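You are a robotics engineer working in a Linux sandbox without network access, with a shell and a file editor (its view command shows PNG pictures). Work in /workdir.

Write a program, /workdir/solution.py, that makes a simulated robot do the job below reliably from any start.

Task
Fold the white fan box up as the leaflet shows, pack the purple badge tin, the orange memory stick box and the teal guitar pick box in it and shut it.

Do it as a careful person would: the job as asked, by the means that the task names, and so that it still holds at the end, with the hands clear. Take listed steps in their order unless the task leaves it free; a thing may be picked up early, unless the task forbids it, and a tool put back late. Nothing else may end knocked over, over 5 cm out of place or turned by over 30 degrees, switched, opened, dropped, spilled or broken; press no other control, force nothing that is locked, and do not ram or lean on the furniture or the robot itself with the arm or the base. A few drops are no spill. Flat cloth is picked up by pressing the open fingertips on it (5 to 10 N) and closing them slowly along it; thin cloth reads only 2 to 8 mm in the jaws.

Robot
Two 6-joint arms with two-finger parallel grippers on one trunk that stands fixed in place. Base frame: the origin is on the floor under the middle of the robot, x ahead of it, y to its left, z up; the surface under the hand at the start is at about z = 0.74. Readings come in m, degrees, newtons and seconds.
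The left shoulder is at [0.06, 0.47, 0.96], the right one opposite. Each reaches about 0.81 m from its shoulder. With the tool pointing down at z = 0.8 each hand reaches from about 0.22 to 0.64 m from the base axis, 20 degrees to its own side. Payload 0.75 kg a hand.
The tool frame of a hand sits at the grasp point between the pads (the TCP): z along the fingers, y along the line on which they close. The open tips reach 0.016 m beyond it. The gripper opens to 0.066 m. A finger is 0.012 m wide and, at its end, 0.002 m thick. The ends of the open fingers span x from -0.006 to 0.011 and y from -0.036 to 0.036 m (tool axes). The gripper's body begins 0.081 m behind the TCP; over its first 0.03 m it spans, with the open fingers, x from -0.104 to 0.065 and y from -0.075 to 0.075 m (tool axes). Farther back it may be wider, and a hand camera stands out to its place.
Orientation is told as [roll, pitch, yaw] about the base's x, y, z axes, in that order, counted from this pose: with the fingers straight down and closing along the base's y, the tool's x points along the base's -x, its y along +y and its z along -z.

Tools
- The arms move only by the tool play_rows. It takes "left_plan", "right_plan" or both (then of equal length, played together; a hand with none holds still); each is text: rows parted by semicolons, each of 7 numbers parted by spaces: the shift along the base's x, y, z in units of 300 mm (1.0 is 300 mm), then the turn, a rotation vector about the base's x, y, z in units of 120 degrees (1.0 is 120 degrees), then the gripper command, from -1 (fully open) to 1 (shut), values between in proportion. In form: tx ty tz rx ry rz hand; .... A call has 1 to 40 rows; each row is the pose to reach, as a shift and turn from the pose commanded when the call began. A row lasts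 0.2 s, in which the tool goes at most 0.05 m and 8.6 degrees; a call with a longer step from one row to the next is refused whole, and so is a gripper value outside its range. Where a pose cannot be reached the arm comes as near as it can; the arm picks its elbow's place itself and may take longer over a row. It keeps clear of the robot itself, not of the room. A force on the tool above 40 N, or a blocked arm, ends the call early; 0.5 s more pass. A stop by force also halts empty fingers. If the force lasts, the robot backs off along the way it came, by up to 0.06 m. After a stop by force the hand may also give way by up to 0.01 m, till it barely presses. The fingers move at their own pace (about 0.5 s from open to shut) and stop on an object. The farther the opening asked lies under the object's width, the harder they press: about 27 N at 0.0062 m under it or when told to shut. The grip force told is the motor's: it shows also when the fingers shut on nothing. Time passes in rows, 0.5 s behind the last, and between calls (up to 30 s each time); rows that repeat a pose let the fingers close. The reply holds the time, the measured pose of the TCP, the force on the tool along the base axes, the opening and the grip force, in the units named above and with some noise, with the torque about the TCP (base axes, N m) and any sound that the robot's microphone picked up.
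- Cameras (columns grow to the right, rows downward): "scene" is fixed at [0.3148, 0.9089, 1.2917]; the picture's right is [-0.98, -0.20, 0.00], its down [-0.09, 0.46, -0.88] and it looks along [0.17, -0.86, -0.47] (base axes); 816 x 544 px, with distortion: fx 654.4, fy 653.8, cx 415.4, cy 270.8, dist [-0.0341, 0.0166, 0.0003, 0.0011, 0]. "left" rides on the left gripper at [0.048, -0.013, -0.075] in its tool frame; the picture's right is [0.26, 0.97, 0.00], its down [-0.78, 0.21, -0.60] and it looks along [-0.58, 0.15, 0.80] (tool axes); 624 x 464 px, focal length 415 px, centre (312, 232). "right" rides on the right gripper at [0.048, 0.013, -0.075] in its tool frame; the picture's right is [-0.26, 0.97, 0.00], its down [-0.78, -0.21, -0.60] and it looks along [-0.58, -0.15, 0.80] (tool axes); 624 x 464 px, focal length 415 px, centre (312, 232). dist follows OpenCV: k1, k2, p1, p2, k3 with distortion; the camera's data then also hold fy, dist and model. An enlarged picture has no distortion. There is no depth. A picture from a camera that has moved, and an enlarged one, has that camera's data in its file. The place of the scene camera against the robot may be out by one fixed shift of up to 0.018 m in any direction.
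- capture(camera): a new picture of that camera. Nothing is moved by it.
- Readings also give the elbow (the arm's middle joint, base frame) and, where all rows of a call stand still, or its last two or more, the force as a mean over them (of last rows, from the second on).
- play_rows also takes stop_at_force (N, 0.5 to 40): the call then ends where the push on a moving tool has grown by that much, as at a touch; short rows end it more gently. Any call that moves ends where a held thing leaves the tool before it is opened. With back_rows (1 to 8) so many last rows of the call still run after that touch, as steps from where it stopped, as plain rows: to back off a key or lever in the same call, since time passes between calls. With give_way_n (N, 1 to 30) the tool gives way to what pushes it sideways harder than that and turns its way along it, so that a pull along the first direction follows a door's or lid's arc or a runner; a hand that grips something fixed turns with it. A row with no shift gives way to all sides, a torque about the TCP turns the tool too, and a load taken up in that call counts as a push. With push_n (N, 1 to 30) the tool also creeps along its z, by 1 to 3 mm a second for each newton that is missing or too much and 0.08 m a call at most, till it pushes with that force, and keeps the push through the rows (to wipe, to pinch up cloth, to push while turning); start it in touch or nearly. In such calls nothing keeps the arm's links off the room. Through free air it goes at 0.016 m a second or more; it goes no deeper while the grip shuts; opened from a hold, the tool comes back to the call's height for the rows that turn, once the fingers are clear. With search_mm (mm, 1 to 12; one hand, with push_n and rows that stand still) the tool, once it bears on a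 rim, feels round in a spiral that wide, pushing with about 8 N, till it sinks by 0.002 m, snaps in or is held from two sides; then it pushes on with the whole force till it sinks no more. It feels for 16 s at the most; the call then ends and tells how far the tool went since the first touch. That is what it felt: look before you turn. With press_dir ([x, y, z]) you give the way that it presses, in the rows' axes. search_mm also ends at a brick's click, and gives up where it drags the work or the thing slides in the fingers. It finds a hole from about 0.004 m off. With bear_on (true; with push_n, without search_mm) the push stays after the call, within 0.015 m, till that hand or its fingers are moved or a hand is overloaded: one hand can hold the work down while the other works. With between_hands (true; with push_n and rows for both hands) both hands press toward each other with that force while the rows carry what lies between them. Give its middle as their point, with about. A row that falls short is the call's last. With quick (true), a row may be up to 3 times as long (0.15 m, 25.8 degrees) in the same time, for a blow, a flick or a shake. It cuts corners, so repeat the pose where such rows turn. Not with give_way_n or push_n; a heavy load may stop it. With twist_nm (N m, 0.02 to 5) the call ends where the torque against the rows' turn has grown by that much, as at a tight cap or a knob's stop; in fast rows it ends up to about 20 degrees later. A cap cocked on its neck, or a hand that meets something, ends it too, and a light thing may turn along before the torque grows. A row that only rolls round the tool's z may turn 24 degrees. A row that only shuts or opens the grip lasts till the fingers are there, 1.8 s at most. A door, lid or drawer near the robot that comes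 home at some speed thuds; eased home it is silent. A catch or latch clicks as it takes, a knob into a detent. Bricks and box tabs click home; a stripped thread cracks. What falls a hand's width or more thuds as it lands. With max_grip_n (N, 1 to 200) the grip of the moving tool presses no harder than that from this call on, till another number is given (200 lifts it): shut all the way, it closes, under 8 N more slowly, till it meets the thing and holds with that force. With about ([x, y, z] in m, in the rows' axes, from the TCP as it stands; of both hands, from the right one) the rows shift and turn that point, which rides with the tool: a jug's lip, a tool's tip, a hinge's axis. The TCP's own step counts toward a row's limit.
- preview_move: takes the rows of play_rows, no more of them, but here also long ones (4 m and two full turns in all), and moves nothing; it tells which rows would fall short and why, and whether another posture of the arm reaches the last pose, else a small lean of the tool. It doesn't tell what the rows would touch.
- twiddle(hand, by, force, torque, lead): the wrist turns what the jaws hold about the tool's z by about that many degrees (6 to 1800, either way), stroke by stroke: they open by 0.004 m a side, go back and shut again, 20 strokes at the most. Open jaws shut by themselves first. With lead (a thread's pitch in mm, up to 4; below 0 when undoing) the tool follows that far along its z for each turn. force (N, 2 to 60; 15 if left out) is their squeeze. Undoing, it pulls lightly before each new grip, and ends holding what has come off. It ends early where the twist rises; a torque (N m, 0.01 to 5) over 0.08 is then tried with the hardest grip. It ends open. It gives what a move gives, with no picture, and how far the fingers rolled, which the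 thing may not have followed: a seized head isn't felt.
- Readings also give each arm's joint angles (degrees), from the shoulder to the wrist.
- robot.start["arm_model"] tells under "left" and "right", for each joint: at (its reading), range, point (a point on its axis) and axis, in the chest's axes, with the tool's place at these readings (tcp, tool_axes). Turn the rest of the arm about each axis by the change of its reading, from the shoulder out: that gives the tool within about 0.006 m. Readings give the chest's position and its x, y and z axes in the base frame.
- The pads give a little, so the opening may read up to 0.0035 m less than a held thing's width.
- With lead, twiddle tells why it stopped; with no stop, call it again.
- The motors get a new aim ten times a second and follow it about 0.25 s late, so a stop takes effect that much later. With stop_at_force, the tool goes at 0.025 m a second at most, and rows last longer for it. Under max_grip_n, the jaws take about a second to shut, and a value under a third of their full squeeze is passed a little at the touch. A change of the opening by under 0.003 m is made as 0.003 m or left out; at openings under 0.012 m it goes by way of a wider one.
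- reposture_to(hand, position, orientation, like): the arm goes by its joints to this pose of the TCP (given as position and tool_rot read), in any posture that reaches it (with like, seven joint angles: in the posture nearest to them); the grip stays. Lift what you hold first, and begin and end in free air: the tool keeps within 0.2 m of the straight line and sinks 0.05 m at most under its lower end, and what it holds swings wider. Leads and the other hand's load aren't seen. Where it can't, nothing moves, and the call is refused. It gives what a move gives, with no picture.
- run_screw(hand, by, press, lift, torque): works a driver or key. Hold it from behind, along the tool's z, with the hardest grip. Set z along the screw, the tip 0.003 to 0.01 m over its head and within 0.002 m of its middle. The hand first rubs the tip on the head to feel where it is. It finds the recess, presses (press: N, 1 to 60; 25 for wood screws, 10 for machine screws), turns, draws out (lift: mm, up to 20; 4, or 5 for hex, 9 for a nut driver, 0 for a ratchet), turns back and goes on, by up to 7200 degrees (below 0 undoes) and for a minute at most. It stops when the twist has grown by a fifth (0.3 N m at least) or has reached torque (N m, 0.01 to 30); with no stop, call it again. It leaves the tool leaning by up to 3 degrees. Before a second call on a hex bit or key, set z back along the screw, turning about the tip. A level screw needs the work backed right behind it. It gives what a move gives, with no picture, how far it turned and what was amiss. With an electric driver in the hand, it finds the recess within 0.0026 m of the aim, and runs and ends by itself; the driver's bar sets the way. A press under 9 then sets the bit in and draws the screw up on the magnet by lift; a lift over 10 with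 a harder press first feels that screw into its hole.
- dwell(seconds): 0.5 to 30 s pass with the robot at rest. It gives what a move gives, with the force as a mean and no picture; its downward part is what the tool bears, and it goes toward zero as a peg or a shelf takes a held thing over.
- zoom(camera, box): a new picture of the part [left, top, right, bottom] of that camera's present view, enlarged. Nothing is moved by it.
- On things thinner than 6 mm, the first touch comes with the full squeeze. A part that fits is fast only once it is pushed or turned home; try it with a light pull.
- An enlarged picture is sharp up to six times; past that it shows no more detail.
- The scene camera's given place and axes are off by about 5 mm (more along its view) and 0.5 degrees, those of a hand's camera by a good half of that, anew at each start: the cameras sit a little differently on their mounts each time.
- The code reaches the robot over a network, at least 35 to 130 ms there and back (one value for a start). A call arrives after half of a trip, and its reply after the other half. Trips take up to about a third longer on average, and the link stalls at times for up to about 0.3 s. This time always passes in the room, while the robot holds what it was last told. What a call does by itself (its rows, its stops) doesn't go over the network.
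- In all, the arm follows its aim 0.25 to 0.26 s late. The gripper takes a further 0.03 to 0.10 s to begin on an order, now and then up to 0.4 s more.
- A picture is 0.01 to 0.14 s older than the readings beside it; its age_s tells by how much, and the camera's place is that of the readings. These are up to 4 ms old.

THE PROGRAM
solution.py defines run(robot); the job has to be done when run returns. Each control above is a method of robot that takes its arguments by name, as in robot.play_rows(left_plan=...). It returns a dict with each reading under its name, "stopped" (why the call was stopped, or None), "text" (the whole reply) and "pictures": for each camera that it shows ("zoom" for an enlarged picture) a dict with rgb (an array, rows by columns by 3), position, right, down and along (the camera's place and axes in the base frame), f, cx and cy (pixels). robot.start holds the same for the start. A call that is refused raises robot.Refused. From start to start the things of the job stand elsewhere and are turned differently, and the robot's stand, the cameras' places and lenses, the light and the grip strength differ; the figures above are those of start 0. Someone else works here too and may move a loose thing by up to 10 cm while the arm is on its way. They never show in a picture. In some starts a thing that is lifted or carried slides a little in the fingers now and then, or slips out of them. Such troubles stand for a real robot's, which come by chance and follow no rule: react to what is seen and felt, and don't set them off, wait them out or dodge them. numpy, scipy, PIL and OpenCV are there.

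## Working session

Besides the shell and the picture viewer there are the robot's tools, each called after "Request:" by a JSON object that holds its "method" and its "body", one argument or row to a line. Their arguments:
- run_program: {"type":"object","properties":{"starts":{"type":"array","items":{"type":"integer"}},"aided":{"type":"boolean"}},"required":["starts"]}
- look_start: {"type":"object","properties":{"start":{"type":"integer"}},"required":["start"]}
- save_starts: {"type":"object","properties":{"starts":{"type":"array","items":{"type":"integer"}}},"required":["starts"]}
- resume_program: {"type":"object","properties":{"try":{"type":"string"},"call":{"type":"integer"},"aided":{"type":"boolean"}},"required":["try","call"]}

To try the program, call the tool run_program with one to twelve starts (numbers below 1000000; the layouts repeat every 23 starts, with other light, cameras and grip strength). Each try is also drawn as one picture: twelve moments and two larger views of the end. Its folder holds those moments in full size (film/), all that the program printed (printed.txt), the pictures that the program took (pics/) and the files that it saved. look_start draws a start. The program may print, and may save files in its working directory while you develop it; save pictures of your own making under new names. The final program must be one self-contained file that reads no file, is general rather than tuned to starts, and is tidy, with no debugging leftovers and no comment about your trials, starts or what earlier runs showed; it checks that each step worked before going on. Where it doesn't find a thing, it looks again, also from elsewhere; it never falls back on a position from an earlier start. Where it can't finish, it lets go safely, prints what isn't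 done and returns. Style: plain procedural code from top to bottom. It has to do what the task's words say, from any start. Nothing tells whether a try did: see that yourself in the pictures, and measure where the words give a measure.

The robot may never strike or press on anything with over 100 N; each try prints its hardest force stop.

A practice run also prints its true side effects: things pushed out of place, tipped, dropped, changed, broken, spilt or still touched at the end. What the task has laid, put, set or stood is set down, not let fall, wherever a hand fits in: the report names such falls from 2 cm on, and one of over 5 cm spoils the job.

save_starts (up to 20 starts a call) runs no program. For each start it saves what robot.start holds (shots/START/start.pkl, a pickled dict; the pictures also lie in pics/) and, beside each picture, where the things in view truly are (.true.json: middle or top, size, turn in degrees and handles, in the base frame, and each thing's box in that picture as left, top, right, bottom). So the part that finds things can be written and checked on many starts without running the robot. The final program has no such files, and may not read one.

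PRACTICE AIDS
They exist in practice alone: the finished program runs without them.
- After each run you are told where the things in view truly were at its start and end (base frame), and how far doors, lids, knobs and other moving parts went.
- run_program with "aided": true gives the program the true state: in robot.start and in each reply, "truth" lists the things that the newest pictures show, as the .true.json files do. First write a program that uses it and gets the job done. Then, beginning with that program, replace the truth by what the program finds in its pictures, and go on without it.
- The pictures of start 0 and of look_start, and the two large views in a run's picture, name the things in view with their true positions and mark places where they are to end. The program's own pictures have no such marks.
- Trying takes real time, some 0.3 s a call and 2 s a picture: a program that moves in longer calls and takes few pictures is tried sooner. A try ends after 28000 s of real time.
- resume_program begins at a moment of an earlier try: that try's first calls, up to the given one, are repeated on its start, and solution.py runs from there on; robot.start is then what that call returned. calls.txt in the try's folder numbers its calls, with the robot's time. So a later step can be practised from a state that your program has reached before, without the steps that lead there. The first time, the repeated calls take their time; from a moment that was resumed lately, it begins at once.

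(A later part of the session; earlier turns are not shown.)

```bash
cd /workdir; cat src/c_cal.py; cat src/z_dev.py
```

```text
# ---------------------------------------------------------------- looking

ON_TABLE = np.array([1, 1, .01, .002, .002, 6])
MOUNT_DOUBT = [.003] * 3 + [.005] * 3


def place(x, y, yaw):
    return pose([x, y, TABLE - .0005], rot(UP, yaw))


def park(h):
    travel(h, postures(h, pose([.3, .35, 1.05] if h == 'left' else [.33, -.35, 1.17], rot([0, 1, 0], -15) @ DOWN))[0], OPEN)


def viewing_posture(h, target, distance, tilt, towards, spin):
    """Joint angles with which the hand's camera looks at a point from this far, tilted towards a heading."""
    R = rot([-sin(towards), cos(towards), 0], -tilt) @ rot(UP, spin) @ DOWN
    ray = unit([-.45, .1 if h == 'left' else -.1, .9])
    T = pose(target - R @ (np.array([.048, 0, -.075]) + ray * distance), R)
    if T[2, 3] < TABLE + .09 or (R @ ray)[2] > -.6:
        return None
    return next((q for q in postures(h, T) if q[4] > 0 and abs(q[3]) < 80 and joint_room(h, q) > 5), None)


def overview(h, target, distance=.27, aside=0):
    """A picture of the hand's camera from above a point, taken with its wrist turned as little as possible, or by aside."""
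    for tilt in (0, 15, 30, 45):
        options = [viewing_posture(h, target, distance, tilt, heading(target - shoulder(h)), spin) for spin in range(0, 360, 15)]
        options = [q for q in options if q is not None]
        if options:
            travel(h, min(options, key=lambda q: np.abs(q - ARM[h]['q'] - [0, 0, 0, 0, 0, aside]).sum()), OPEN)
            return look(h)
    raise Stuck('the %s camera gets no view' % h)


def find_blank():
    """Search the table for the flat blank: with the scene camera, and failing that with the left hand's."""
    for spot in (None, (.42, .2), (.42, .4), (.42, 0)):
        BOX.update(pose=place(*(spot or (.42, .2)), 0), angles=dict.fromkeys(PANELS, 0.0))
        view = look_from_afar(BOX['pose'][:3, 3], .55) if spot is None else overview('left', BOX['pose'][:3, 3], .42)
        view['slack'] = 12
        search(view, .27, 180)
        share, expected = fit([view], {'box': ON_TABLE * .01}, (20, 14, 10, 6, 4, 2, 1.5))
        print('blank', spot, expected, share)  # DEV
        if share > .6 and expected > 120:
            return
    raise Stuck('the flat box was not found')


def calibration_postures(h, area, count):
    """Very different postures in which the hand's camera sees this stretch of the blank."""
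    rng = np.random.default_rng(1)
    options = [viewing_posture(h, apply(BOX['pose'], [rng.uniform(-.06, .06), rng.uniform(*area), 0]), rng.uniform(.22, .36),
                               rng.uniform(0, 45), rng.uniform(0, 360), rng.uniform(0, 360)) for _ in range(600)]
    options = [q for q in options if q is not None]
    if len(options) < count:
        raise Stuck('the %s camera gets no view' % h)
    chosen = [min(options, key=lambda q: np.abs(q - ARM[h]['q']).sum())]
    while len(chosen) < count:
        chosen.append(max(options, key=lambda q: min(np.linalg.norm((q - c) * [2, 1, 1, 1.5, 1.5, .7]) for c in chosen)))
    return chosen


def calibrate(h, area, count=8):
    """Look at the card from several postures and work out the arm's joint offsets and its camera's place.
    The first joint's offset does not show in this way."""
    chosen, believed, views = calibration_postures(h, area, count), BOX['pose'], []
    while chosen:
        travel(h, chosen.pop(int(np.argmin([np.abs(q - ARM[h]['q']).max() for q in chosen]))), OPEN, .08)
        views.append(look(h))
    doubt = np.array([.01, .8, .8, 2.5, 1.5, 2])
    rng = np.random.default_rng(0)
    for attempt in range(12):
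        offset = rng.normal(size=6) * doubt * (attempt > 0)
        ARM[h].update(q=ARM[h]['q'] - ARM[h]['offset'] + offset, offset=offset)
        SEEN[h], BOX['pose'] = np.zeros(6), believed
        fit([dict(view) for view in views], {'box': ON_TABLE * .02, h + ' joints': 1.5 * doubt}, (70, 60, 50, 40, 30, 22, 16, 12, 8))
        share, _ = fit([dict(view) for view in views], {'box': ON_TABLE * .005, h + ' joints': doubt, h: MOUNT_DOUBT}, (8, 5, 3, 2, 1.5, 1, 1))
        print(h, '%.2f' % share, ARM[h]['offset'], SEEN[h] * 1000)  # DEV
        if share > .62 - .01 * attempt:
            return
    BOX['pose'] = believed
    raise Moved


def calibrate_right():
    """Calibrate the right arm on the lid, then turn both arms about their first joints until they see it in the same place."""
    seen = {'left': BOX['pose']}
    calibrate('right', (.1, .24), 7)
    seen['right'], BOX['pose'] = BOX['pose'], seen['left']
    lid = corners((-.06, .06), (.07, .2), (0,))

    def turned(h, degrees):
        return turn_about(apply(ARM[h]['chest'], ARM[h]['point'][0]), UP, degrees)

    def misfit(x):
        left, right = (apply(turned(h, a) @ seen[h], lid) for h, a in zip(HANDS, x))
        return np.r_[(left - right)[:, :2].ravel() / .004, x / 1.5]
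    x = least_squares(misfit, [0, 0]).x
    print('waists', x, '%.1f' % np.abs(misfit(x)).max())  # DEV
    if np.abs(misfit(x)).max() > 2.7:
        raise Moved
    for h, a in zip(HANDS, x):
        change = np.r_[a * ARM[h]['axis'][0][2], np.zeros(5)]
        ARM[h].update(offset=ARM[h]['offset'] + change, q=ARM[h]['q'] + change)
    C = camera_pose(STATE['scene'])
    mount = inv(C) @ turned('left', x[0]) @ C @ shifted(SEEN['scene'])
    SEEN['scene'], BOX['pose'] = np.r_[mount[:3, 3], log(mount[:3, :3])], turned('left', x[0]) @ BOX['pose']


def calibrate_scene():
    """Work out how the scene camera sits, from the blank whose place is known."""
    known = BOX['pose']
    view = look_from_afar(apply(known, [0, .05, 0]), .32)
    search(view, .07, 5)
    SEEN['scene'] = np.r_[camera_pose(view)[:3, :3].T @ (known[:3, 3] - BOX['pose'][:3, 3]), 0, 0, 0]
    BOX['pose'] = known
    share, _ = fit([view], {'scene': [.03] * 3 + [.01] * 3}, (20, 14, 10, 6, 4, 2, 1.5, 1))  # DEV+
    print('scene %.2f' % share, SEEN['scene'] * 1000)  # DEV


def match(views, searched, turn, leave_out):
    """Fit the box's place to the pictures, if need be after searching one of them, without changing the model.
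    Returns the share of the edges found, the model and the trimmed pictures."""
    before, views = dict(BOX), [dict(view) for view in views]
    if searched is not None:
        search(views[searched], .14, turn)
    fit(views, {'box': ON_TABLE * .008}, (14, 10, 6), leave_out)
    share, expected = fit(views, {'box': ON_TABLE * .004, **bent_creases(leave_out)}, (5, 4, 2.5, 1.5), leave_out)
    after = dict(BOX)
    BOX.update(before)
    return share * min(expected / 60, 1), after, views


def bent_creases(but):
    return {name: 1.5 for name, angle in BOX['angles'].items() if angle and name not in but}


def sight(target, leave_out, aside):
    """Find the box's place with the left hand's camera and the scene camera. Returns their pictures."""
    misses = 0
    for _ in range(6):
        centre = apply(BOX['pose'], target)
        views = [dict(overview('left', centre, .27 + .04 * misses, aside + 70 * (misses > 1)), slack=2),
                 dict(look_from_afar(centre, .36 if misses else .24), slack=5)]
        for view in views:
            channels(view)
        matches = [match(views, None, 0, leave_out)]
        if matches[0][0] < .72 or apart(matches[0][1]['pose'], BOX['pose'])[0] > .006:
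            matches += [match(views, i, 180 if misses else 45, leave_out) for i in (0, 1)]
        share, model, views = max(matches, key=lambda m: m[0])
        print('  mt', *['%.2f/%.0f' % (m[0], 1000 * apart(m[1]['pose'], BOX['pose'])[0]) for m in matches], end='')  # DEV
        if share > .5:
            BOX.update(model)
            if np.linalg.norm(apply(BOX['pose'], target) - centre) < .04:
                return views
        else:
            print(' LOST')  # DEV
            misses += 1
    raise Stuck('the box was lost from sight')


def survey(guesses=(), u=0.0, v=0.0):
    """Look at the box around u, v and bring the model up to date. guesses lists the creases that may have changed, each with
    its least and greatest angle. One that is not found there is sought more widely, from another side too."""
    names, views = [name for name, _, _ in guesses], []
    BOX['angles'].update({name: (low + high) / 2 for name, low, high in guesses})
    for aside, wider in ((0, 0), (70, 25)):
        views += sight([u, v, .02], names, aside)
        scores = [sweep(views, name, low - wider, high + wider / 2) for name, low, high in guesses]
        if min(scores, default=99) > 10:
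            break
    share, _ = fit(views, {'box': ON_TABLE * .002, **bent_creases(names), **dict.fromkeys(names, 3)}, (3, 2, 1.5, 1))  # DEV+
    BOX['last survey'] = [(name, BOX['angles'][name] - 20, BOX['angles'][name] + 20) for name in names], u, v
    compare(' sv %.2f %s' % (share, np.round(scores)), names)  # DEV
    return views


def refresh(h, least=.45):
    """Take the box's place from the hand's camera, close up."""
    before = BOX['pose']
    share, expected = fit([look(h)], {'box': ON_TABLE * .004}, (8, 5, 3, 2, 1))
    print('r%.2f/%.0f' % (share, 1000 * apart(before, BOX['pose'])[0]), end=' ')  # DEV
    if share < least and expected > 25:
        BOX['pose'] = before
        if not BOX.get('confirmed'):
            raise Moved


import pickle,re
np.set_printoptions(precision=2,suppress=True,linewidth=200)
VIEWS=[];LOG=[];LAST={};CALLS=[]
def save_log():pickle.dump((LOG,ARM),open('log.pkl','wb'));pickle.dump(CALLS,open('calls.pkl','wb'))
NAMES={'left side':'sideL','right side':'sideR','left front ear':'front_earL','right front ear':'front_earR','left back ear':'back_earL','right back ear':'back_earR','front wall':'front','wall top':'top','inner wall':'inner','back wall':'back','lid':'lid','left lid wing':'wingL','right lid wing':'wingR'}
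SHORT={'sideL':'sL','sideR':'sR','front_earL':'feL','front_earR':'feR','back_earL':'beL','back_earR':'beR','front':'F','top':'T','inner':'I','back':'B','lid':'Lid','wingL':'wL','wingR':'wR','tuck':'tk'}
def true_state(tr=None):
    tr=tr or STATE['reply'].get('truth') or [];B=None;a={};tilt=0
    for t in tr:
        if t['name']=='white fan box':B=pose(t['centre'][:2]+[t['centre'][2]-.0015],rot(UP,t['yaw']));tilt=t['tilt']
        elif 'now' in t and t['name'].startswith('white fan box'):a[NAMES.get(t['name'][14:],'tuck')]=t['now']
    return B,a,tilt
def fmt(a):return ' '.join('%s=%.0f'%(SHORT[k],a[k]) for k in SHORT if k in a)
def yaw_of(B):return np.degrees(np.arctan2(B[1,0],B[0,0]))
def say(tag='',h=None,off=(0,0,TIP)):
    B,a,tilt=true_state();r=STATE['reply']
    s='%s t%.0f'%(tag,r['time_s'])
    if B is not None and not h:s+=' box %.0f %.0f %.0f%s %s'%(B[0,3]*1000,B[1,3]*1000,yaw_of(B),' tilt %s'%tilt if tilt else '',fmt({k:x for k,x in a.items() if abs(x-LAST.get(k,0))>1.1}));LAST.update({k:x for k,x in a.items() if abs(x-LAST.get(k,0))>1.1})
    if h:s+=' '+fmt({k:x for k,x in a.items() if abs(x-BOX['angles'].get(k,0))>4 and (k in('back','lid','tuck') or BOX['angles']['tuck']<5)})
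    if h and B is not None:s+=' @%s%s'%((apply(inv(BOX['pose']),B[:3,3])[:2]*1000).round(),' TILT %s'%tilt if tilt else '')
    if h:s+=' | tip %s err %s F %s gap %.0f/%.0fN'%((apply(inv(BOX['pose'])@tool(h),off)*1000).round(),(inv(BOX['pose'])[:3,:3]@(apply(tool(h),off)-apply(aim(h),off))*1000).round(),(BOX['pose'][:3,:3].T@force(h)).round(0),opening(h)*1000,r[h+'_grip_force'])
    s=re.sub(r'\[ +','[',re.sub(r'\. *','  ',s) if 0 else re.sub(r' +',' ',re.sub(r'\.(?!\d)','',s)))
    print(s)
def ncall():return STATE['robot']._n-1+STATE.get('n0',0)
def save(name='state'):
    STATE['nsaved']=ncall()
    STATE['scene']={**STATE['scene'],'rgb':np.zeros(STATE['scene']['rgb'].shape,'u1')}
    pickle.dump((ARM,BOX,SEEN,{k:v for k,v in STATE.items() if k not in('robot','reply')}),open(name+'.pkl','wb'))
    print('SAVED',name,'call',ncall())
def save_views():
    pickle.dump((VIEWS,ARM,SEEN,BOX),open('views.pkl','wb'))
def keep_view(w):
    VIEWS.append(({k:v for k,v in w.items() if k not in('channels','rgb')}|{'hidden':cv2.imencode('.png',w['hidden'].astype('u1'))[1],'call':(ncall(),STATE['robot']._n-1),'seen':dict(SEEN)},dict(BOX['angles']),BOX['pose'],STATE['reply'].get('truth')))
def load(robot,blob):
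    import base64,zlib
    a,b,s,st=pickle.loads(zlib.decompress(base64.b64decode(blob)))
    for h in HANDS:ARM[h].update(a[h])
    for h in HANDS:ARM[h].setdefault('push',np.zeros(3));ARM[h].setdefault('load',[])
    BOX.update(b);SEEN.update(s);STATE.update(st);STATE.update(robot=robot,reply=robot.start,n0=st.get('nsaved',38))
def overlay(view,name=None):
    C=inv(BOX['pose'])@view_pose(view);im=view['rgb'][...,::-1].copy();im[view['hidden']>0]//=2
    sm,n,kind=visible_edges(view,C,BOX['angles'],SAMPLES);px,_=project(view,C,model_points(sm,BOX['angles']))
    for p,k in zip(px,kind):cv2.circle(im,tuple((p*16).astype(int)),18,(0,0,255) if k else (255,255,0),-1,cv2.LINE_AA,4)
    if name:cv2.imwrite('o_%03d_%s.png'%(ncall(),name),im)
    return im
def snap(r=.2,v=0):return look_from_afar(apply(BOX['pose'],[0,v,.04]),r)
def compare(tag,names=()):
    B,a,tilt=true_state();s=tag+' '+fmt({k:BOX['angles'][k] for k in names})
    if B is not None:
        e=inv(B)@BOX['pose'];s+=' |pe %.0f %.0f %.1f'%(e[0,3]*1000,e[1,3]*1000,yaw_of(e))
        bad={k:x for k,x in a.items() if abs(x-BOX['angles'][k])>2.5}
        if bad:s+=' TRUE '+' '.join('%s=%.0f(%.0f)'%(SHORT[k],x,BOX['angles'][k]) for k,x in bad.items())
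    print(s)
def run(robot):
    if BLOB:load(robot,BLOB)
    else:set_up(robot)
    import sys,traceback
    out=sys.stdout;sys.stdout=open('log.txt','w',buffering=1)
    try:main(robot)
    except Exception:traceback.print_exc(file=sys.stdout)
    finally:
        save();save_views();save_log();sys.stdout.close();sys.stdout=out
        L=open('log.txt').read().split('\n')[:-2]
        print('\n'.join(l[:170] for l in (L[-STATE['tail']:] if STATE.get('tail') else [l for l in L if l.startswith(('Stopped','The box is'))] or L[-6:])))

def body_gap(ql,qr,gl=.03,gr=.03):
    from scipy.spatial import cKDTree
    def cloud(h,q,g):
        out=[];rng=np.random.default_rng(0)
        for b in arm_bodies(h,q,g):
            i=rng.integers(0,len(b),(600,3));w=rng.dirichlet([.4]*3,600);out.append(np.vstack([b,(b[i]*w[...,None]).sum(1)]))
        return np.vstack(out)
    return cKDTree(cloud('left',ql,gl)).query(cloud('right',qr,gr))[0].min()

def rewind(n,hs=('left',)):
    STATE['n0']=n
    for h in hs:ARM[h].update(q=joints(h),sent=read_pose(h),lost=True,push=np.zeros(3),gap=opening(h))
def trace(tag,h,side,names=('front','top','inner'),frame=None):
    B,a,tilt=true_state();F=frame if frame is not None else crease_frame('front')
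    p=apply(inv(F)@tool(h),[0,-side*opening(h)/2,TIP])*1000;f=F[:3,:3].T@force(h)
    print(tag,' '.join('%s=%.0f'%(SHORT[k],a[k]) for k in names if k in a),'tip %.1f %.1f lean %.0f gap %.1f/%.0f F %.0f %.0f'%(p[0],p[2],np.degrees(np.arcsin((inv(F)@tool(h))[0,2])),opening(h)*1000,STATE['reply'][h+'_grip_force'],f[0],f[2]))
def good_error(name,T):
    t=[t for t in STATE['reply'].get('truth') or [] if t['name'].endswith(name)]
    print(name[:5],(T[:3,3]*1000).round(),*([((T[:2,3]-t[0]['centre'][:2])*1000).round(),'%.0f'%((yaw_of(T)-t[0]['yaw']+90)%180-90)] if t else []))
```

```bash
cd /workdir; cat src/d_fold.py
```

```text
# ---------------------------------------------------------------- folding

EDGES = {'sideL': ('sideL', -131.7, 0), 'sideR': ('sideR', 131.7, 0), 'wingL': ('wingL', -119.2, 0), 'wingR': ('wingR', 119.2, 0),
         'inner': ('inner', 0, -164.3), 'front': ('top', 0, -121), 'tuck': ('tuck', 0, 278.7)}
HELD_BY_FRONT = ('sideL', 'sideR', 'front_earL', 'front_earR')
ROLL_LINE = -.035  # where along the box the left hand rolls the front wall
LID_LINE = -.025  # where along the box both hands work on the lid


def crease_frame(name, along=0.0):
    """On the underside of the parent panel at a crease: x towards the flap, y along the crease, z to the inside."""
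    parent, point, axis, _, _ = PANELS[name]
    y = -np.r_[axis, 0.0]
    place = np.r_[point, 0] / 1000 + np.abs(y) * along
    return BOX['pose'] @ panel_poses({**BOX['angles'], 'top': 0})[parent] @ pose(place, np.column_stack([np.cross(y, UP), y, UP]))


def across(x, z, lean, gap, side, finger=-1):
    """Tool pose in a crease frame, closing across the crease and leaning inwards, with the tip of the inner (-1)
    or outer (1) finger at x, z."""
    closing = np.array([cos(lean), 0, sin(lean)])
    R = axes([sin(lean), 0, -cos(lean)], side * closing)
    return pose(np.array([x, 0, z]) - finger * closing * gap / 2 - R @ [.0025, 0, TIP], R)


def path(h, frame, steps):
    """A plan through (pose in the frame, opening) steps."""
    plan = []
    for T, gap in steps:
        plan += line(h, [frame @ T], gap, .012, 7.5, plan[-1][0] if plan else None)
    return plan


def follow(h, frame, steps, **options):
    return play({h: path(h, frame, steps)}, **options)


def flap_gap(angle, length, anchor, lean):
    """Opening at which the outer finger touches a flap at this angle while the inner tip stands on its anchor."""
    turn = angle - lean
    to_hinge = np.array([anchor, -THICK / 2])
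    if turn > 90:
        return (THICK / 2 + to_hinge @ [sin(angle), -cos(angle)]) / sin(turn)
    edge = to_hinge + length * np.array([cos(angle), sin(angle)]) + THICK / 2 * np.array([sin(angle), -cos(angle)])
    return edge @ [cos(lean), sin(lean)] - .09 * max(edge @ [-sin(lean), cos(lean)], 0)


def pinch_plan(start, goal, length, anchor, most):
    """A list of (flap angle, lean, opening) for a pinch whose inner tip stands this far from the crease."""
    first = -2.5 if start < 8 else 0
    angles = np.linspace(start, goal, int((goal - start) / 4) + 2)
    leans = np.linspace(first, most, 200)
    steps, lean = [], first
    for a in angles:
        # The edge keeps its place on the pad while it is lifted by friction; later it slides on the leaning finger.
        up_pad = length * sin(a - leans) - anchor * sin(leans)
        held = length * sin(start - first) - anchor * sin(first)
        lean = max(lean, leans[np.abs(up_pad - held).argmin()] if a < 90 else 0, most * np.clip((a - 70) / 45, -1, 1))
        if lean >= most and a - lean < 47 and steps and steps[-1][1] >= most:
            break
        gap = flap_gap(a, length, anchor, lean)
        if a - lean > 90 and (anchor * cos(lean) < length * cos(180 - a + lean) + .002 or anchor * sin(lean) / sin(a - lean) < .016):
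            break
        steps.append((a, lean, gap))
    return [s for i, s in enumerate(steps) if s[0] < 30 or (len(steps) - i) % 2]


def flap(name):
    """How steep and how long a flap is, from its crease to the edge that the outer finger takes."""
    panel, u, v = EDGES[name]
    edge = apply(inv(crease_frame(name)) @ BOX['pose'] @ panel_poses(BOX['angles'])[panel], [u / 1000, v / 1000, THICK / 2])
    return np.degrees(np.arctan2(edge[2] - THICK / 2, edge[0])), np.hypot(edge[2] - THICK / 2, edge[0])


def pinch_entry(name):
    """For a flap as it stands: its angle and length, the inner tip's distance from the crease, how much farther out the hand
    has to come down, and from which height."""
    start, length = flap(name)
    anchor = min(OPEN - .006 - length * cos(start), length - .003)
    if name != 'front':
        return start, length, anchor, .003, .02 + length * sin(start)
    x, z = roof_point(*(BOX['angles'][k] for k in ('front', 'top', 'inner')), .0433)
    return start, length, anchor, max(x + .009 - OPEN + anchor, .005), z + .02


def pinch(h, name, goal, along=0.0, most=38):
    """One fingertip holds the card down beside the crease, the other lifts the flap and bends it towards this angle."""
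    start, length, anchor, wide, height = pinch_entry(name)
    steps = pinch_plan(start, goal, length, anchor, most)
    first, (_, lean, last) = steps[0][1], steps[-1]
    frame = crease_frame(name, along)
    i, q = choose(h, [[frame @ across(wide - anchor, z, a, g, side) for z, a, g in ((height, first, OPEN), (0, first, OPEN), (0, lean, last))]
                      for side in (1, -1)])
    side = (1, -1)[i]
    travel(h, q, OPEN)
    refresh(h)
    start, length, anchor, wide, height = pinch_entry(name)
    steps = pinch_plan(start, goal, length, anchor, most)
    first, low = steps[0][1], .011 + max(wide - anchor, 0) * np.tan(np.radians(min(start, 45)))
    follow(h, crease_frame(name, along), [(across(wide - anchor, z, first, OPEN, side), OPEN) for z in (height - .01, low)]
           + [(across(-anchor, .01, first, OPEN, side), OPEN)])
    refresh(h)
    frame = crease_frame(name, along)
    tip = lambda: (0, -side * opening(h) / 2, TIP)  # DEV
    push = -(15 if start < 15 else 12 if start < 50 else 10) * UP - 3 * frame[:3, 0]
    follow(h, frame, [(across(-anchor, z, first - .5, OPEN, side), OPEN) for z in (.008, .004, THICK, THICK)], push=-8 * UP)
    deep = .011 if start < 50 else .006
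    follow(h, frame, [(across(-anchor, THICK, first, steps[0][2], side), steps[0][2] - deep)] * 5,
           max_grip_n=10 if start < 50 else 30, push=push)
    felt = opening(h), STATE['reply'][h + '_grip_force']  # DEV
    if start < 50 and abs(opening(h) - steps[0][2]) < .007:
        anchor += opening(h) + .001 - steps[0][2]
        steps = pinch_plan(start, goal, length, anchor, most)
    way = [(across(-anchor, THICK, lean, gap, side), gap - np.interp(lean, (10, 35), (deep, .007 if start < 8 else .0045)))
           for a, lean, gap in steps]
    done = follow(h, frame, way[1:] + way[-1:], push=push)
    say('%s %.0f>%.0f rm%.0f an%.0f (%.0f/%.0f)' % (SHORT[name], start, steps[-1][0], STATE['room'], anchor * 1000, felt[0] * 1000, felt[1]), h, tip())  # DEV
    here = inv(frame) @ tool(h)
    lean, x = np.degrees(np.arcsin(here[0, 2])), apply(here, [0, -side * opening(h) / 2, TIP])[0]
    _, eased, gap = next(s for s in steps if s[0] > .6 * (steps[-1][0] - 12) - 8 or s is steps[-1])
    eased, gap = min(eased, lean), max(gap + .002, opening(h))
    way = [(lean + (eased - lean) * t, opening(h) + (gap - opening(h)) * t) for t in np.r_[0, 0, np.linspace(0, 1, 8)]]
    follow(h, frame, [(across(x, THICK, a, g, side), g) for a, g in way], push=-4 * UP * done, despite='stopped')
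    if name == 'front':
        follow(h, frame, [(across(x + dx, z, a, OPEN, side), OPEN) for dx, z, a in ((0, THICK, eased), (0, .014, 0), (.012, .02, 0), (.012, .085, 0))])
    else:
        move(h, [aim(h)] * 2 + [aim(h) @ pose([0, 0, -.012]), aim(h) @ pose([0, 0, -.06])], min(opening(h) + .008, OPEN))


def tilt_for(h, point):
    """How far the fingers have to point away from the shoulder to reach a place on the table."""
    return np.interp(np.hypot(*(point - shoulder(h))[:2]), (.53, .62, .7), (0, 18, 40))


def reaching(h, point, tilt=None, spin=0):
    """Tool pose with the fingertips at a point, tilted so that they point away from the shoulder."""
    R = rot(UP, heading(point - shoulder(h))) @ rot([0, 1, 0], -(tilt_for(h, point) if tilt is None else tilt)) @ rot(UP, spin) @ DOWN
    return pose(point - R @ [.0025, 0, TIP], R)


def drag(h, spot):
    """Draw the flat blank along under the fingertips until the middle of its floor is at this spot."""
    way = [reaching(h, p + THICK * UP) for p in np.linspace(BOX['pose'][:3, 3], spot, 4)]
    _, q = choose(h, [[lifted(way[0], .05)] + way])
    travel(h, q, 0)
    move(h, [lifted(way[0], .012), lifted(way[0], .003)], step=.015)
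    move(h, way[:1] * 3 + way + way[-1:], step=.015, push=-7 * UP + 3 * unit(spot - BOX['pose'][:3, 3]))
    let_go(h)
    BOX['pose'] = pose(spot, BOX['pose'][:3, :3])


def nudged(turn):
    """Where the flat blank gets to when it is turned by a push on a wing."""
    return BOX['pose'] @ turn_about([0, -.105, 0], UP, turn)


def nudge(h, turn, height):
    """Turn the flat blank by pushing a wing's edge with the pad of one finger, this far clear of the table.
    False if the fingertip caught on the table."""
    s = np.sign(turn)

    def at(angle, side):
        edge = nudged(angle) @ pose([s * .1192, .19, height], rot(UP, 90 - 90 * s))
        tilt = tilt_for(h, edge[:3, 3]) * edge[:3, 1] @ unit(edge[:3, 3] - shoulder(h))
        return edge @ pose([0, 0, .004 * abs(sin(tilt))], rot([1, 0, 0], tilt)) @ across(0, 0, -8, OPEN, side, 1)
    angles = np.linspace(-3 * s, turn, 8)
    i, q = choose(h, [[lifted(at(angles[0], side), .06)] + [at(a, side) for a in angles] for side in (1, -1)])
    travel(h, q, OPEN)
    refresh(h)
    way = [at(a, (1, -1)[i]) for a in angles]
    move(h, [lifted(way[0], .012), lifted(way[0], .004)] + way[:1] * 2, step=.012)
    free = move(h, way + way[-1:], step=.008, stop_at_force=24)
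    say('nudge', h)  # DEV
    move(h, [aim(h) @ pose([0, (1, -1)[i] * .004, -.008]), lifted(aim(h), .06)])
    BOX['pose'] = nudged(turn * free)
    return free


def carry(h, goal):
    """Take the box by a side wall and slide it to this pose."""
    start = BOX['pose']
    grips = [pose([s * .0865, 0, .023 + TIP], rot(UP, spin) @ DOWN) for s in (-1, 1) for spin in (90, -90)]
    i, q = choose(h, [[lifted(start @ G, .05)] + [between(start, goal, t) @ G for t in np.linspace(0, 1, 5)] for G in grips])
    travel(h, q, .04)
    refresh(h)
    start, G = BOX['pose'], grips[i]
    out = pose([np.sign(G[0, 3]) * .006, 0, 0])
    move(h, [start @ out @ G], .032, step=.015)
    move(h, [start @ G] * 4, 0, max_grip_n=25)
    say('wall', h)  # DEV
    move(h, [between(start, goal, t) @ G for t in np.linspace(0, 1, 5)[1:]], step=.015, turn=5)
    move(h, [goal @ out @ G] * 2, .028)
    move(h, [lifted(aim(h), .06)])
    BOX['pose'] = goal
    say('carried rm%.0f' % STATE['room'], h)  # DEV


def hold(h, u, v, tilt, spin=0, newtons=10):
    """Press the card on the table with the fingertips, and keep pressing."""
    T = reaching(h, apply(BOX['pose'], [u, v, THICK]), tilt, spin)
    _, q = choose(h, [[lifted(T, .04), T]])
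    travel(h, q, .03)
    move(h, [lifted(T, .008), T], step=.01)
    move(h, [T] * 4, push=-newtons * UP)
    say('hold rm%.0f' % STATE['room'], h)  # DEV


def let_go(h):
    move(h, [aim(h)] * 2 + [lifted(aim(h), .05)])


def fold_ear(h, name, goal):
    """Take an ear between the fingers and turn it about its crease."""
    parent, point, _, outline, _ = PANELS[name]
    right, back = np.sign(outline[0][0]), np.sign(point[1])

    def at(angle, side, up=0.0):
        ear = BOX['pose'] @ panel_poses({**BOX['angles'], parent: 86, name: angle})[name]
        R = axes([-right, 0, 0], [0, 0, side])
        return ear @ pose(np.array([right * (.114 + up), point[1] / 1000 + back * .036, THICK / 2]) - R @ [.0025, 0, TIP], R)
    start = BOX['angles'][name]
    angles = np.linspace(start, goal, int((goal - start) / 10) + 2)
    i, q = choose(h, [[at(start, side, .04)] + [at(a, side) for a in angles] for side in (1, -1)])
    side = (1, -1)[i]
    travel(h, q, .03, .06)
    refresh(h)
    move(h, [at(start, side)], step=.012)
    move(h, [at(start, side)] * 3, 0, max_grip_n=200)
    move(h, [at(a, side) for a in angles] + [at(goal, side)], turn=8)
    rest = .6 * (goal - 12)
    move(h, [at(a, side) for a in np.linspace(goal, rest, 6)], turn=8)
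    move(h, [at(rest, side)] * 2 + [at(rest, side, .04)], .016)


def roof_point(front, top, inner, down):
    """In the front crease's frame: a point on the outside of the inner wall, this far from its crease."""
    def way(a):
        return np.array([cos(a), sin(a)])
    return (np.array([0, THICK / 2]) + .045 * way(front) + .007 * way(front + top) + down * way(front + top + inner)
            + THICK / 2 * way(front + top + inner - 90))


def roll_plan():
    """Two lists of (inner tip's x, z, lean, opening) in the front crease's frame. The inner fingertip pushes the wall up by
    the inner wall's root; then, with the outer finger backing the wall, it folds the inner wall over and slides down inside."""
    rest = np.array([BOX['angles'][k] for k in ('front', 'top', 'inner')])
    upright = np.array([89, rest[1] + 7, rest[2] + 7])
    tips = [roof_point(*(rest + (upright - rest) * [t, t ** .3, t ** .3]), .007) for t in np.linspace(0, 1, 8)]
    raising = [(x, z, -40, .023) for x, z in [tips[0] + [.01, .01]] + tips]
    rolling = [(x, z, lean, (THICK / 2 + .001 - x) / cos(lean)) for x, z, lean in (
        (-.0135, .048, -39), (-.0145, .045, -37), (-.0155, .041, -32), (-.017, .036, -24), (-.0185, .03, -14), (-.02, .024, -4), (-.021, .018, 5))]
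    return raising, rolling


def roll_front():
    """Roll the front wall over with the left hand, which ends with the double wall clamped between its fingers.
    False if it does not."""
    h, raising, rolling = 'left', *roll_plan()
    x, z, lean, gap = raising[0]
    frame = crease_frame('front', ROLL_LINE)
    _, q = choose(h, [[frame @ across(x + .015, z + .04, lean, gap, 1)] + [frame @ across(*s, 1) for s in (raising + rolling)[::2]]])
    travel(h, q, gap)
    refresh(h)
    frame = crease_frame('front', ROLL_LINE)
    tip = lambda: (0, -opening(h) / 2, TIP)  # DEV
    raising, rolling = ([(across(*s, 1), s[3]) for s in steps] for steps in roll_plan())
    follow(h, frame, raising[:1], max_grip_n=200)
    for steps, inwards, down in ((raising[1:], 2, 2), (rolling[:3], 1, 6), (rolling[3:], 1, 2)):
        done = follow(h, frame, steps, push=-inwards * frame[:3, 0] - down * UP)
        say('roll rm%.0f' % STATE['room'], h, tip())  # DEV
        if not done:
            return False
    follow(h, frame, [(across(.002, .02, 2, max(gap, .01), 1, 1), gap) for gap in np.r_[np.linspace(.022, .006, 8), 0, 0]])
    say('shut', h, tip())  # DEV
    BOX['angles'].update(dict.fromkeys(HELD_BY_FRONT, 89), front=90, top=60, inner=120)
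    return .005 < opening(h) < .013


def haul(goals):
    """Slide the box, which the left hand holds, through these poses."""
    BOX['pose'] = BOX['pose'] @ pose([0, apply(inv(BOX['pose']) @ tool('left'), TIP * UP)[1] + .066, 0])
    held = inv(BOX['pose']) @ aim('left')
    way = [BOX['pose']] + goals
    move('left', [between(A, B, t) @ held for A, B in zip(way, way[1:]) for t in np.linspace(0, 1, 5)[1:]], step=.015, turn=5)
    BOX['pose'] = pose((tool('left')[:3, 3] - aim('left')[:3, 3]) * [1, 1, 0]) @ goals[-1]
    say('hauled', 'left')  # DEV


def unclamp():
    move('left', [aim('left')] * 3, .03)
    move('left', [aim('left')] * 2 + [lifted(aim('left'), .08)], .06)


def seat_tabs():
    """The right hand presses on top of the double wall while the left eases and tightens its clamp, till the tabs
    click into their slots. False if they do not."""
    def at(z, spin):
        point = apply(BOX['pose'], [.06, -.064, z])
        return reaching('right', point, tilt_for('right', point) + 3, spin)
    i, q = choose('right', [[at(.11, spin), at(.045, spin)] for spin in (90, -90)])
    spin = (90, -90)[i]
    travel('right', q, OPEN)
    with suppress(Moved):
        refresh('right', .3)
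    move('right', [at(z, spin) for z in (.1, .1, .1, .062, .056, .053)], 0, step=.012)
    move('right', [at(.051, spin)] * 4, push=-6 * UP)
    move('right', [at(.0485, spin)] * 4, push=-17 * UP)
    say('top rm%.0f gap %.0f' % (STATE['room'], 1000 * body_gap(joints('left'), joints('right'))), 'right')  # DEV
    height, seated = tool('right')[2, 3], False
    for _ in range(6):
        last = seated
        for gap in (.013, 0):
            grip('left', gap)
            seated |= 'click' in STATE['reply']['text'] or height - tool('right')[2, 3] > .002
            print('%.1f' % (1000 * (height - tool('right')[2, 3])), end=' ')  # DEV
        if last:
            break
    say('seated %s' % seated, 'right')  # DEV
    let_go('right')
    return seated


def bend_strip(h, anchor=.003):
    """Crease the narrow strip between front wall and inner wall: one fingertip stands in its crease, the other turns it up."""
    reach, height = roof_point(0, BOX['angles']['top'], BOX['angles']['inner'], .0433) - [.045, 0]
    wide = min(reach + anchor + .012, OPEN)
    frame = crease_frame('top')
    i, q = choose(h, [[frame @ across(-anchor, z, lean, gap, side) for z, lean, gap in ((height + .015, 0, wide), (0, 0, wide), (0, 45, .003))]
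                      for side in (1, -1)])
    side = (1, -1)[i]
    tip = lambda: (0, -side * opening(h) / 2, TIP)  # DEV
    travel(h, q, wide)
    refresh(h)
    follow(h, crease_frame('top'), [(across(-anchor - .002, .01, 0, wide, side), wide)])
    refresh(h)
    frame = crease_frame('top')
    push = -13 * UP - 5 * frame[:3, 0]
    follow(h, frame, [(across(-anchor, z, 0, wide, side), wide) for z in (.008, .004, THICK, THICK)], push=-8 * UP)
    follow(h, frame, [(across(-anchor, THICK, 0, gap, side), gap - .003) for gap in np.r_[np.linspace(wide, .012, 12), .012]], push=push, max_grip_n=18)
    for leans in ((0, 5, 10), (15, 20, 25, 30), (35, 40, 45, 45)):
        follow(h, frame, [(across(-anchor, THICK, lean, np.interp(lean, (0, 45), (.011, .005)), side), 0) for lean in leans], push=push,
               max_grip_n=18 if leans[0] < 10 else 200)
    say('strip rm%.0f' % STATE['room'], h, tip())  # DEV
    easing = (45, .008), (45, .008), (38, .014), (30, .02), (20, .026), (10, .032), (5, .036)
    follow(h, frame, [(across(-anchor - .001, THICK, lean, gap, side), gap) for lean, gap in easing], push=-4 * UP, despite='stopped')
    move(h, [aim(h)] * 2 + [aim(h) @ pose([0, 0, -.07])])


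def from_front(x, z, gap=0):
    """In the back crease's frame: the right hand's pose with its upper fingertip at x, z, and its opening."""
    return across(x, z, 38, gap, -1, 1), gap


def steady():
    """Hold the box with the right hand: one fingertip on top of the front wall, the other before it.
    Returns how the box as the right hand sees it is shifted from where the left hand sees it."""
    way = [from_front(-.1335, z, .008) for z in (.1, .058, .053, .049)]
    _, q = choose('right', [[crease_frame('back', LID_LINE) @ T for T, _ in way]])
    travel('right', q, OPEN)
    known = BOX['pose']
    refresh('right', .3)
    shift, BOX['pose'] = BOX['pose'] @ inv(known), known
    follow('right', shift @ crease_frame('back', LID_LINE), way[:1] * 3)
    for _ in range(4):
        frame = shift @ crease_frame('back', LID_LINE)
        follow('right', frame, way[1:])
        follow('right', frame, way[-1:] * 4, push=-8 * UP + .5 * frame[:3, 0])
        height = apply(inv(frame) @ tool('right'), [0, -opening('right') / 2, TIP])[2]
        say('steady rm%.0f z%.1f sh%s' % (STATE['room'], height * 1000, (1000 * (inv(known) @ shift @ known)[:2, 3]).round()), 'right')  # DEV
        if .0425 < height < .051:
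            return shift
        follow('right', frame, [way[2], from_front(-.1335, .066, .008)])
        shift = pose(frame[:3, 0] * (.005 if height < .046 else -.005)) @ shift
    raise Moved


def lift_poses(goal, side, up=0.0):
    bent = BOX['angles']['tuck']
    tuck = BOX['pose'] @ panel_poses({**BOX['angles'], 'back': goal * .6, 'lid': goal * .4, 'tuck': bent - goal * .15})['tuck']
    return tuck @ pose([.04, .262 + up, THICK / 2], axes([0, -1, 0], [0, 0, side])) @ pose([-.0025, 0, -TIP])


def lift_lid(goal=88):
    """Take the lid up by its tuck, so that it stays raised and a finger gets behind it."""
    h, at = 'left', lift_poses
    angles = np.linspace(BOX['angles']['back'] + BOX['angles']['lid'], goal, 8)
    i, q = choose(h, [[at(angles[0], side, .04)] + [at(a, side) for a in angles] for side in (1, -1)])
    side = (1, -1)[i]
    travel(h, q, .03, .07)
    refresh(h)
    move(h, [at(angles[0], side)], step=.012)
    move(h, [at(angles[0], side)] * 3, 0, max_grip_n=200)
    move(h, [at(a, side) for a in angles] + [at(goal, side)], step=.02)
    say('lifted rm%.0f gap %.0f' % (STATE['room'], 1000 * body_gap(joints('left'), joints('right'))), h)  # DEV
    rest = .6 * (goal - 24)
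    move(h, [at(a, side) for a in np.linspace(goal, rest, 5)], step=.02)
    move(h, [at(rest, side)] * 2 + [at(rest, side, .04)], .024)
    BOX['angles'].update(back=.6 * rest, lid=.4 * rest)


def on_lid(back, lid, down, tuck=None):
    """In the back crease's frame: a point on the outside of the lid, or of the tuck, this far from the crease between them."""
    def way(a):
        return np.array([cos(a), sin(a)])
    corner = np.array([0, THICK / 2]) + .0452 * way(back) + .1281 * way(back + lid)
    slope = back + lid + (tuck or 0)
    return corner + (down if tuck else -down) * way(slope) + THICK / 2 * way(slope - 90)


def from_behind(lid, side, clear=0.0):
    """The left hand's pose and opening with one fingertip on the lid and the other behind the upright back wall."""
    x, z = on_lid(90, lid, .074)
    return across(x, z, -np.degrees(np.arccos((THICK / 2 + clear - x) / .062)), .062, side), .062


def raising_plan(side):
    """The upper fingertip gets under the lid's end, pushes the lid upright, slides down it and presses the back wall home."""
    tips = []
    for back, lid in np.linspace((BOX['angles']['back'], BOX['angles']['lid']), (66, 24), 5):
        steep = max(back + lid, 60)
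        tips.append(on_lid(back, lid, 0) - .02 * np.array([cos(steep), sin(steep)]))
    tips = [tips[0] + [.04, .007], tips[0] + [.008, -.006]] + tips + [on_lid(68, 24, .05), on_lid(70, 25, .074), on_lid(80, 35, .074)]
    return [(across(*tip, -55, .062, side), .062) for tip in tips] + [from_behind(lid, side, .005) for lid in (44, 50)]


def insist(h, push):
    """Press harder, until the hand is as low as it is meant to be. Returns the push that this takes."""
    for _ in range(4):
        high = tool(h)[2, 3] - aim(h)[2, 3]
        if high < .0012 or push[2] < -12:
            break
        push = push - 600 * min(high, .005) * UP
        move(h, [aim(h)] * 3, push=push)
    return push


def shut_lid(shift):
    """The left hand folds the lid over and backs the rear wall; the right turns the tuck in and guides it behind the front wall."""
    frame = crease_frame('back', LID_LINE)
    back, front_frame = frame[:3, 0], shift @ frame
    i, q = choose('left', [[frame @ T for T, _ in raising_plan(side) + [from_behind(90, side)]] for side in (1, -1)])
    side = (1, -1)[i]
    tip = lambda: (0, -side * opening('left') / 2, TIP)  # DEV
    travel('left', ik('left', lifted(fk('left', q), .06), q), .062, .16)
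    follow('left', frame, raising_plan(side), max_grip_n=200)
    say('lid rm%.0f side %d' % (STATE['room'], side), 'left', tip())  # DEV
    follow('right', front_frame, [from_front(*p) for p in (
        (-.1335, .05, .016), (-.1335, .053, .016), (-.136, .062, .016), (-.14, .064, .016), (-.163, .062, .016), (-.163, .06, .016),
        (-.163, .055, 0), (-.162, .04, 0), (-.16, .037, 0), (-.145, .036, 0))])
    say('off', 'right')  # DEV
    push = -2 * UP - back
    follow('left', frame, [from_behind(lid, side, clear) for lid, clear in ((55, .004), (60, .002), (63, 0), (63, 0))], push=push)
    push = insist('left', push)
    say('lid %.1f' % push[2], 'left', tip())  # DEV
    bent = BOX['angles']['tuck']
    x, z = on_lid(90, 63, .023, bent)
    follow('right', front_frame, [from_front(*p) for p in ((-.162, .045), (x - .03, z), (x - .01, z + .01))])
    say('at tuck', 'right')  # DEV
    follow('right', front_frame, [from_front(*on_lid(90, 63, .023, a)) for a in np.linspace(bent, 108, 7)], push=2 * back)
    say('turned', 'right')  # DEV
    lids = np.r_[np.linspace(63, 79, 8), 79]
    tips = [on_lid(90, lid, np.interp(lid, (75, 79), (.023, .016)), np.interp(lid, (70, 79), (108, 102))) for lid in lids]
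    play({'left': path('left', frame, [from_behind(lid, side) for lid in lids]),
          'right': path('right', front_frame, [from_front(*p) for p in tips])}, push={'left': push, 'right': 3 * back})
    push = insist('left', push)
    say('in', 'right'); say('%.1f' % push[2], 'left', tip())  # DEV
    follow('right', front_frame, [from_front(*p) for p in ((-.13, .057), (-.147, .063), (-.16, .1))])
    say('out', 'left', tip())  # DEV
    follow('left', frame, [from_behind(lid, side, .003) for lid in (82, 85, 87, 87)], push=-2 * UP, stop_at_force=18)
    say('down', 'left', tip())  # DEV
    follow('left', frame, [(pose([x, 0, z]) @ from_behind(87, side)[0], .062) for x, z in ((.003, .004), (.01, .015), (.01, .08))])
    BOX['angles'].update(back=89, lid=87, tuck=92)


def press_lid():
    """Press the lid home near its front edge."""
    def at(z, spin):
        return BOX['pose'] @ pose([0, -.04, z + TIP], rot(UP, spin) @ DOWN)
    spins = (0, 180)
    i, q = choose('left', [[at(.1, spin), at(.047, spin)] for spin in spins])
    travel('left', q, .05)
    move('left', [at(z, spins[i]) for z in (.07, .05, .048, .048)], step=.006, push=-5 * UP, stop_at_force=22)
    say('pressed', 'left')  # DEV
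    let_go('left')
```

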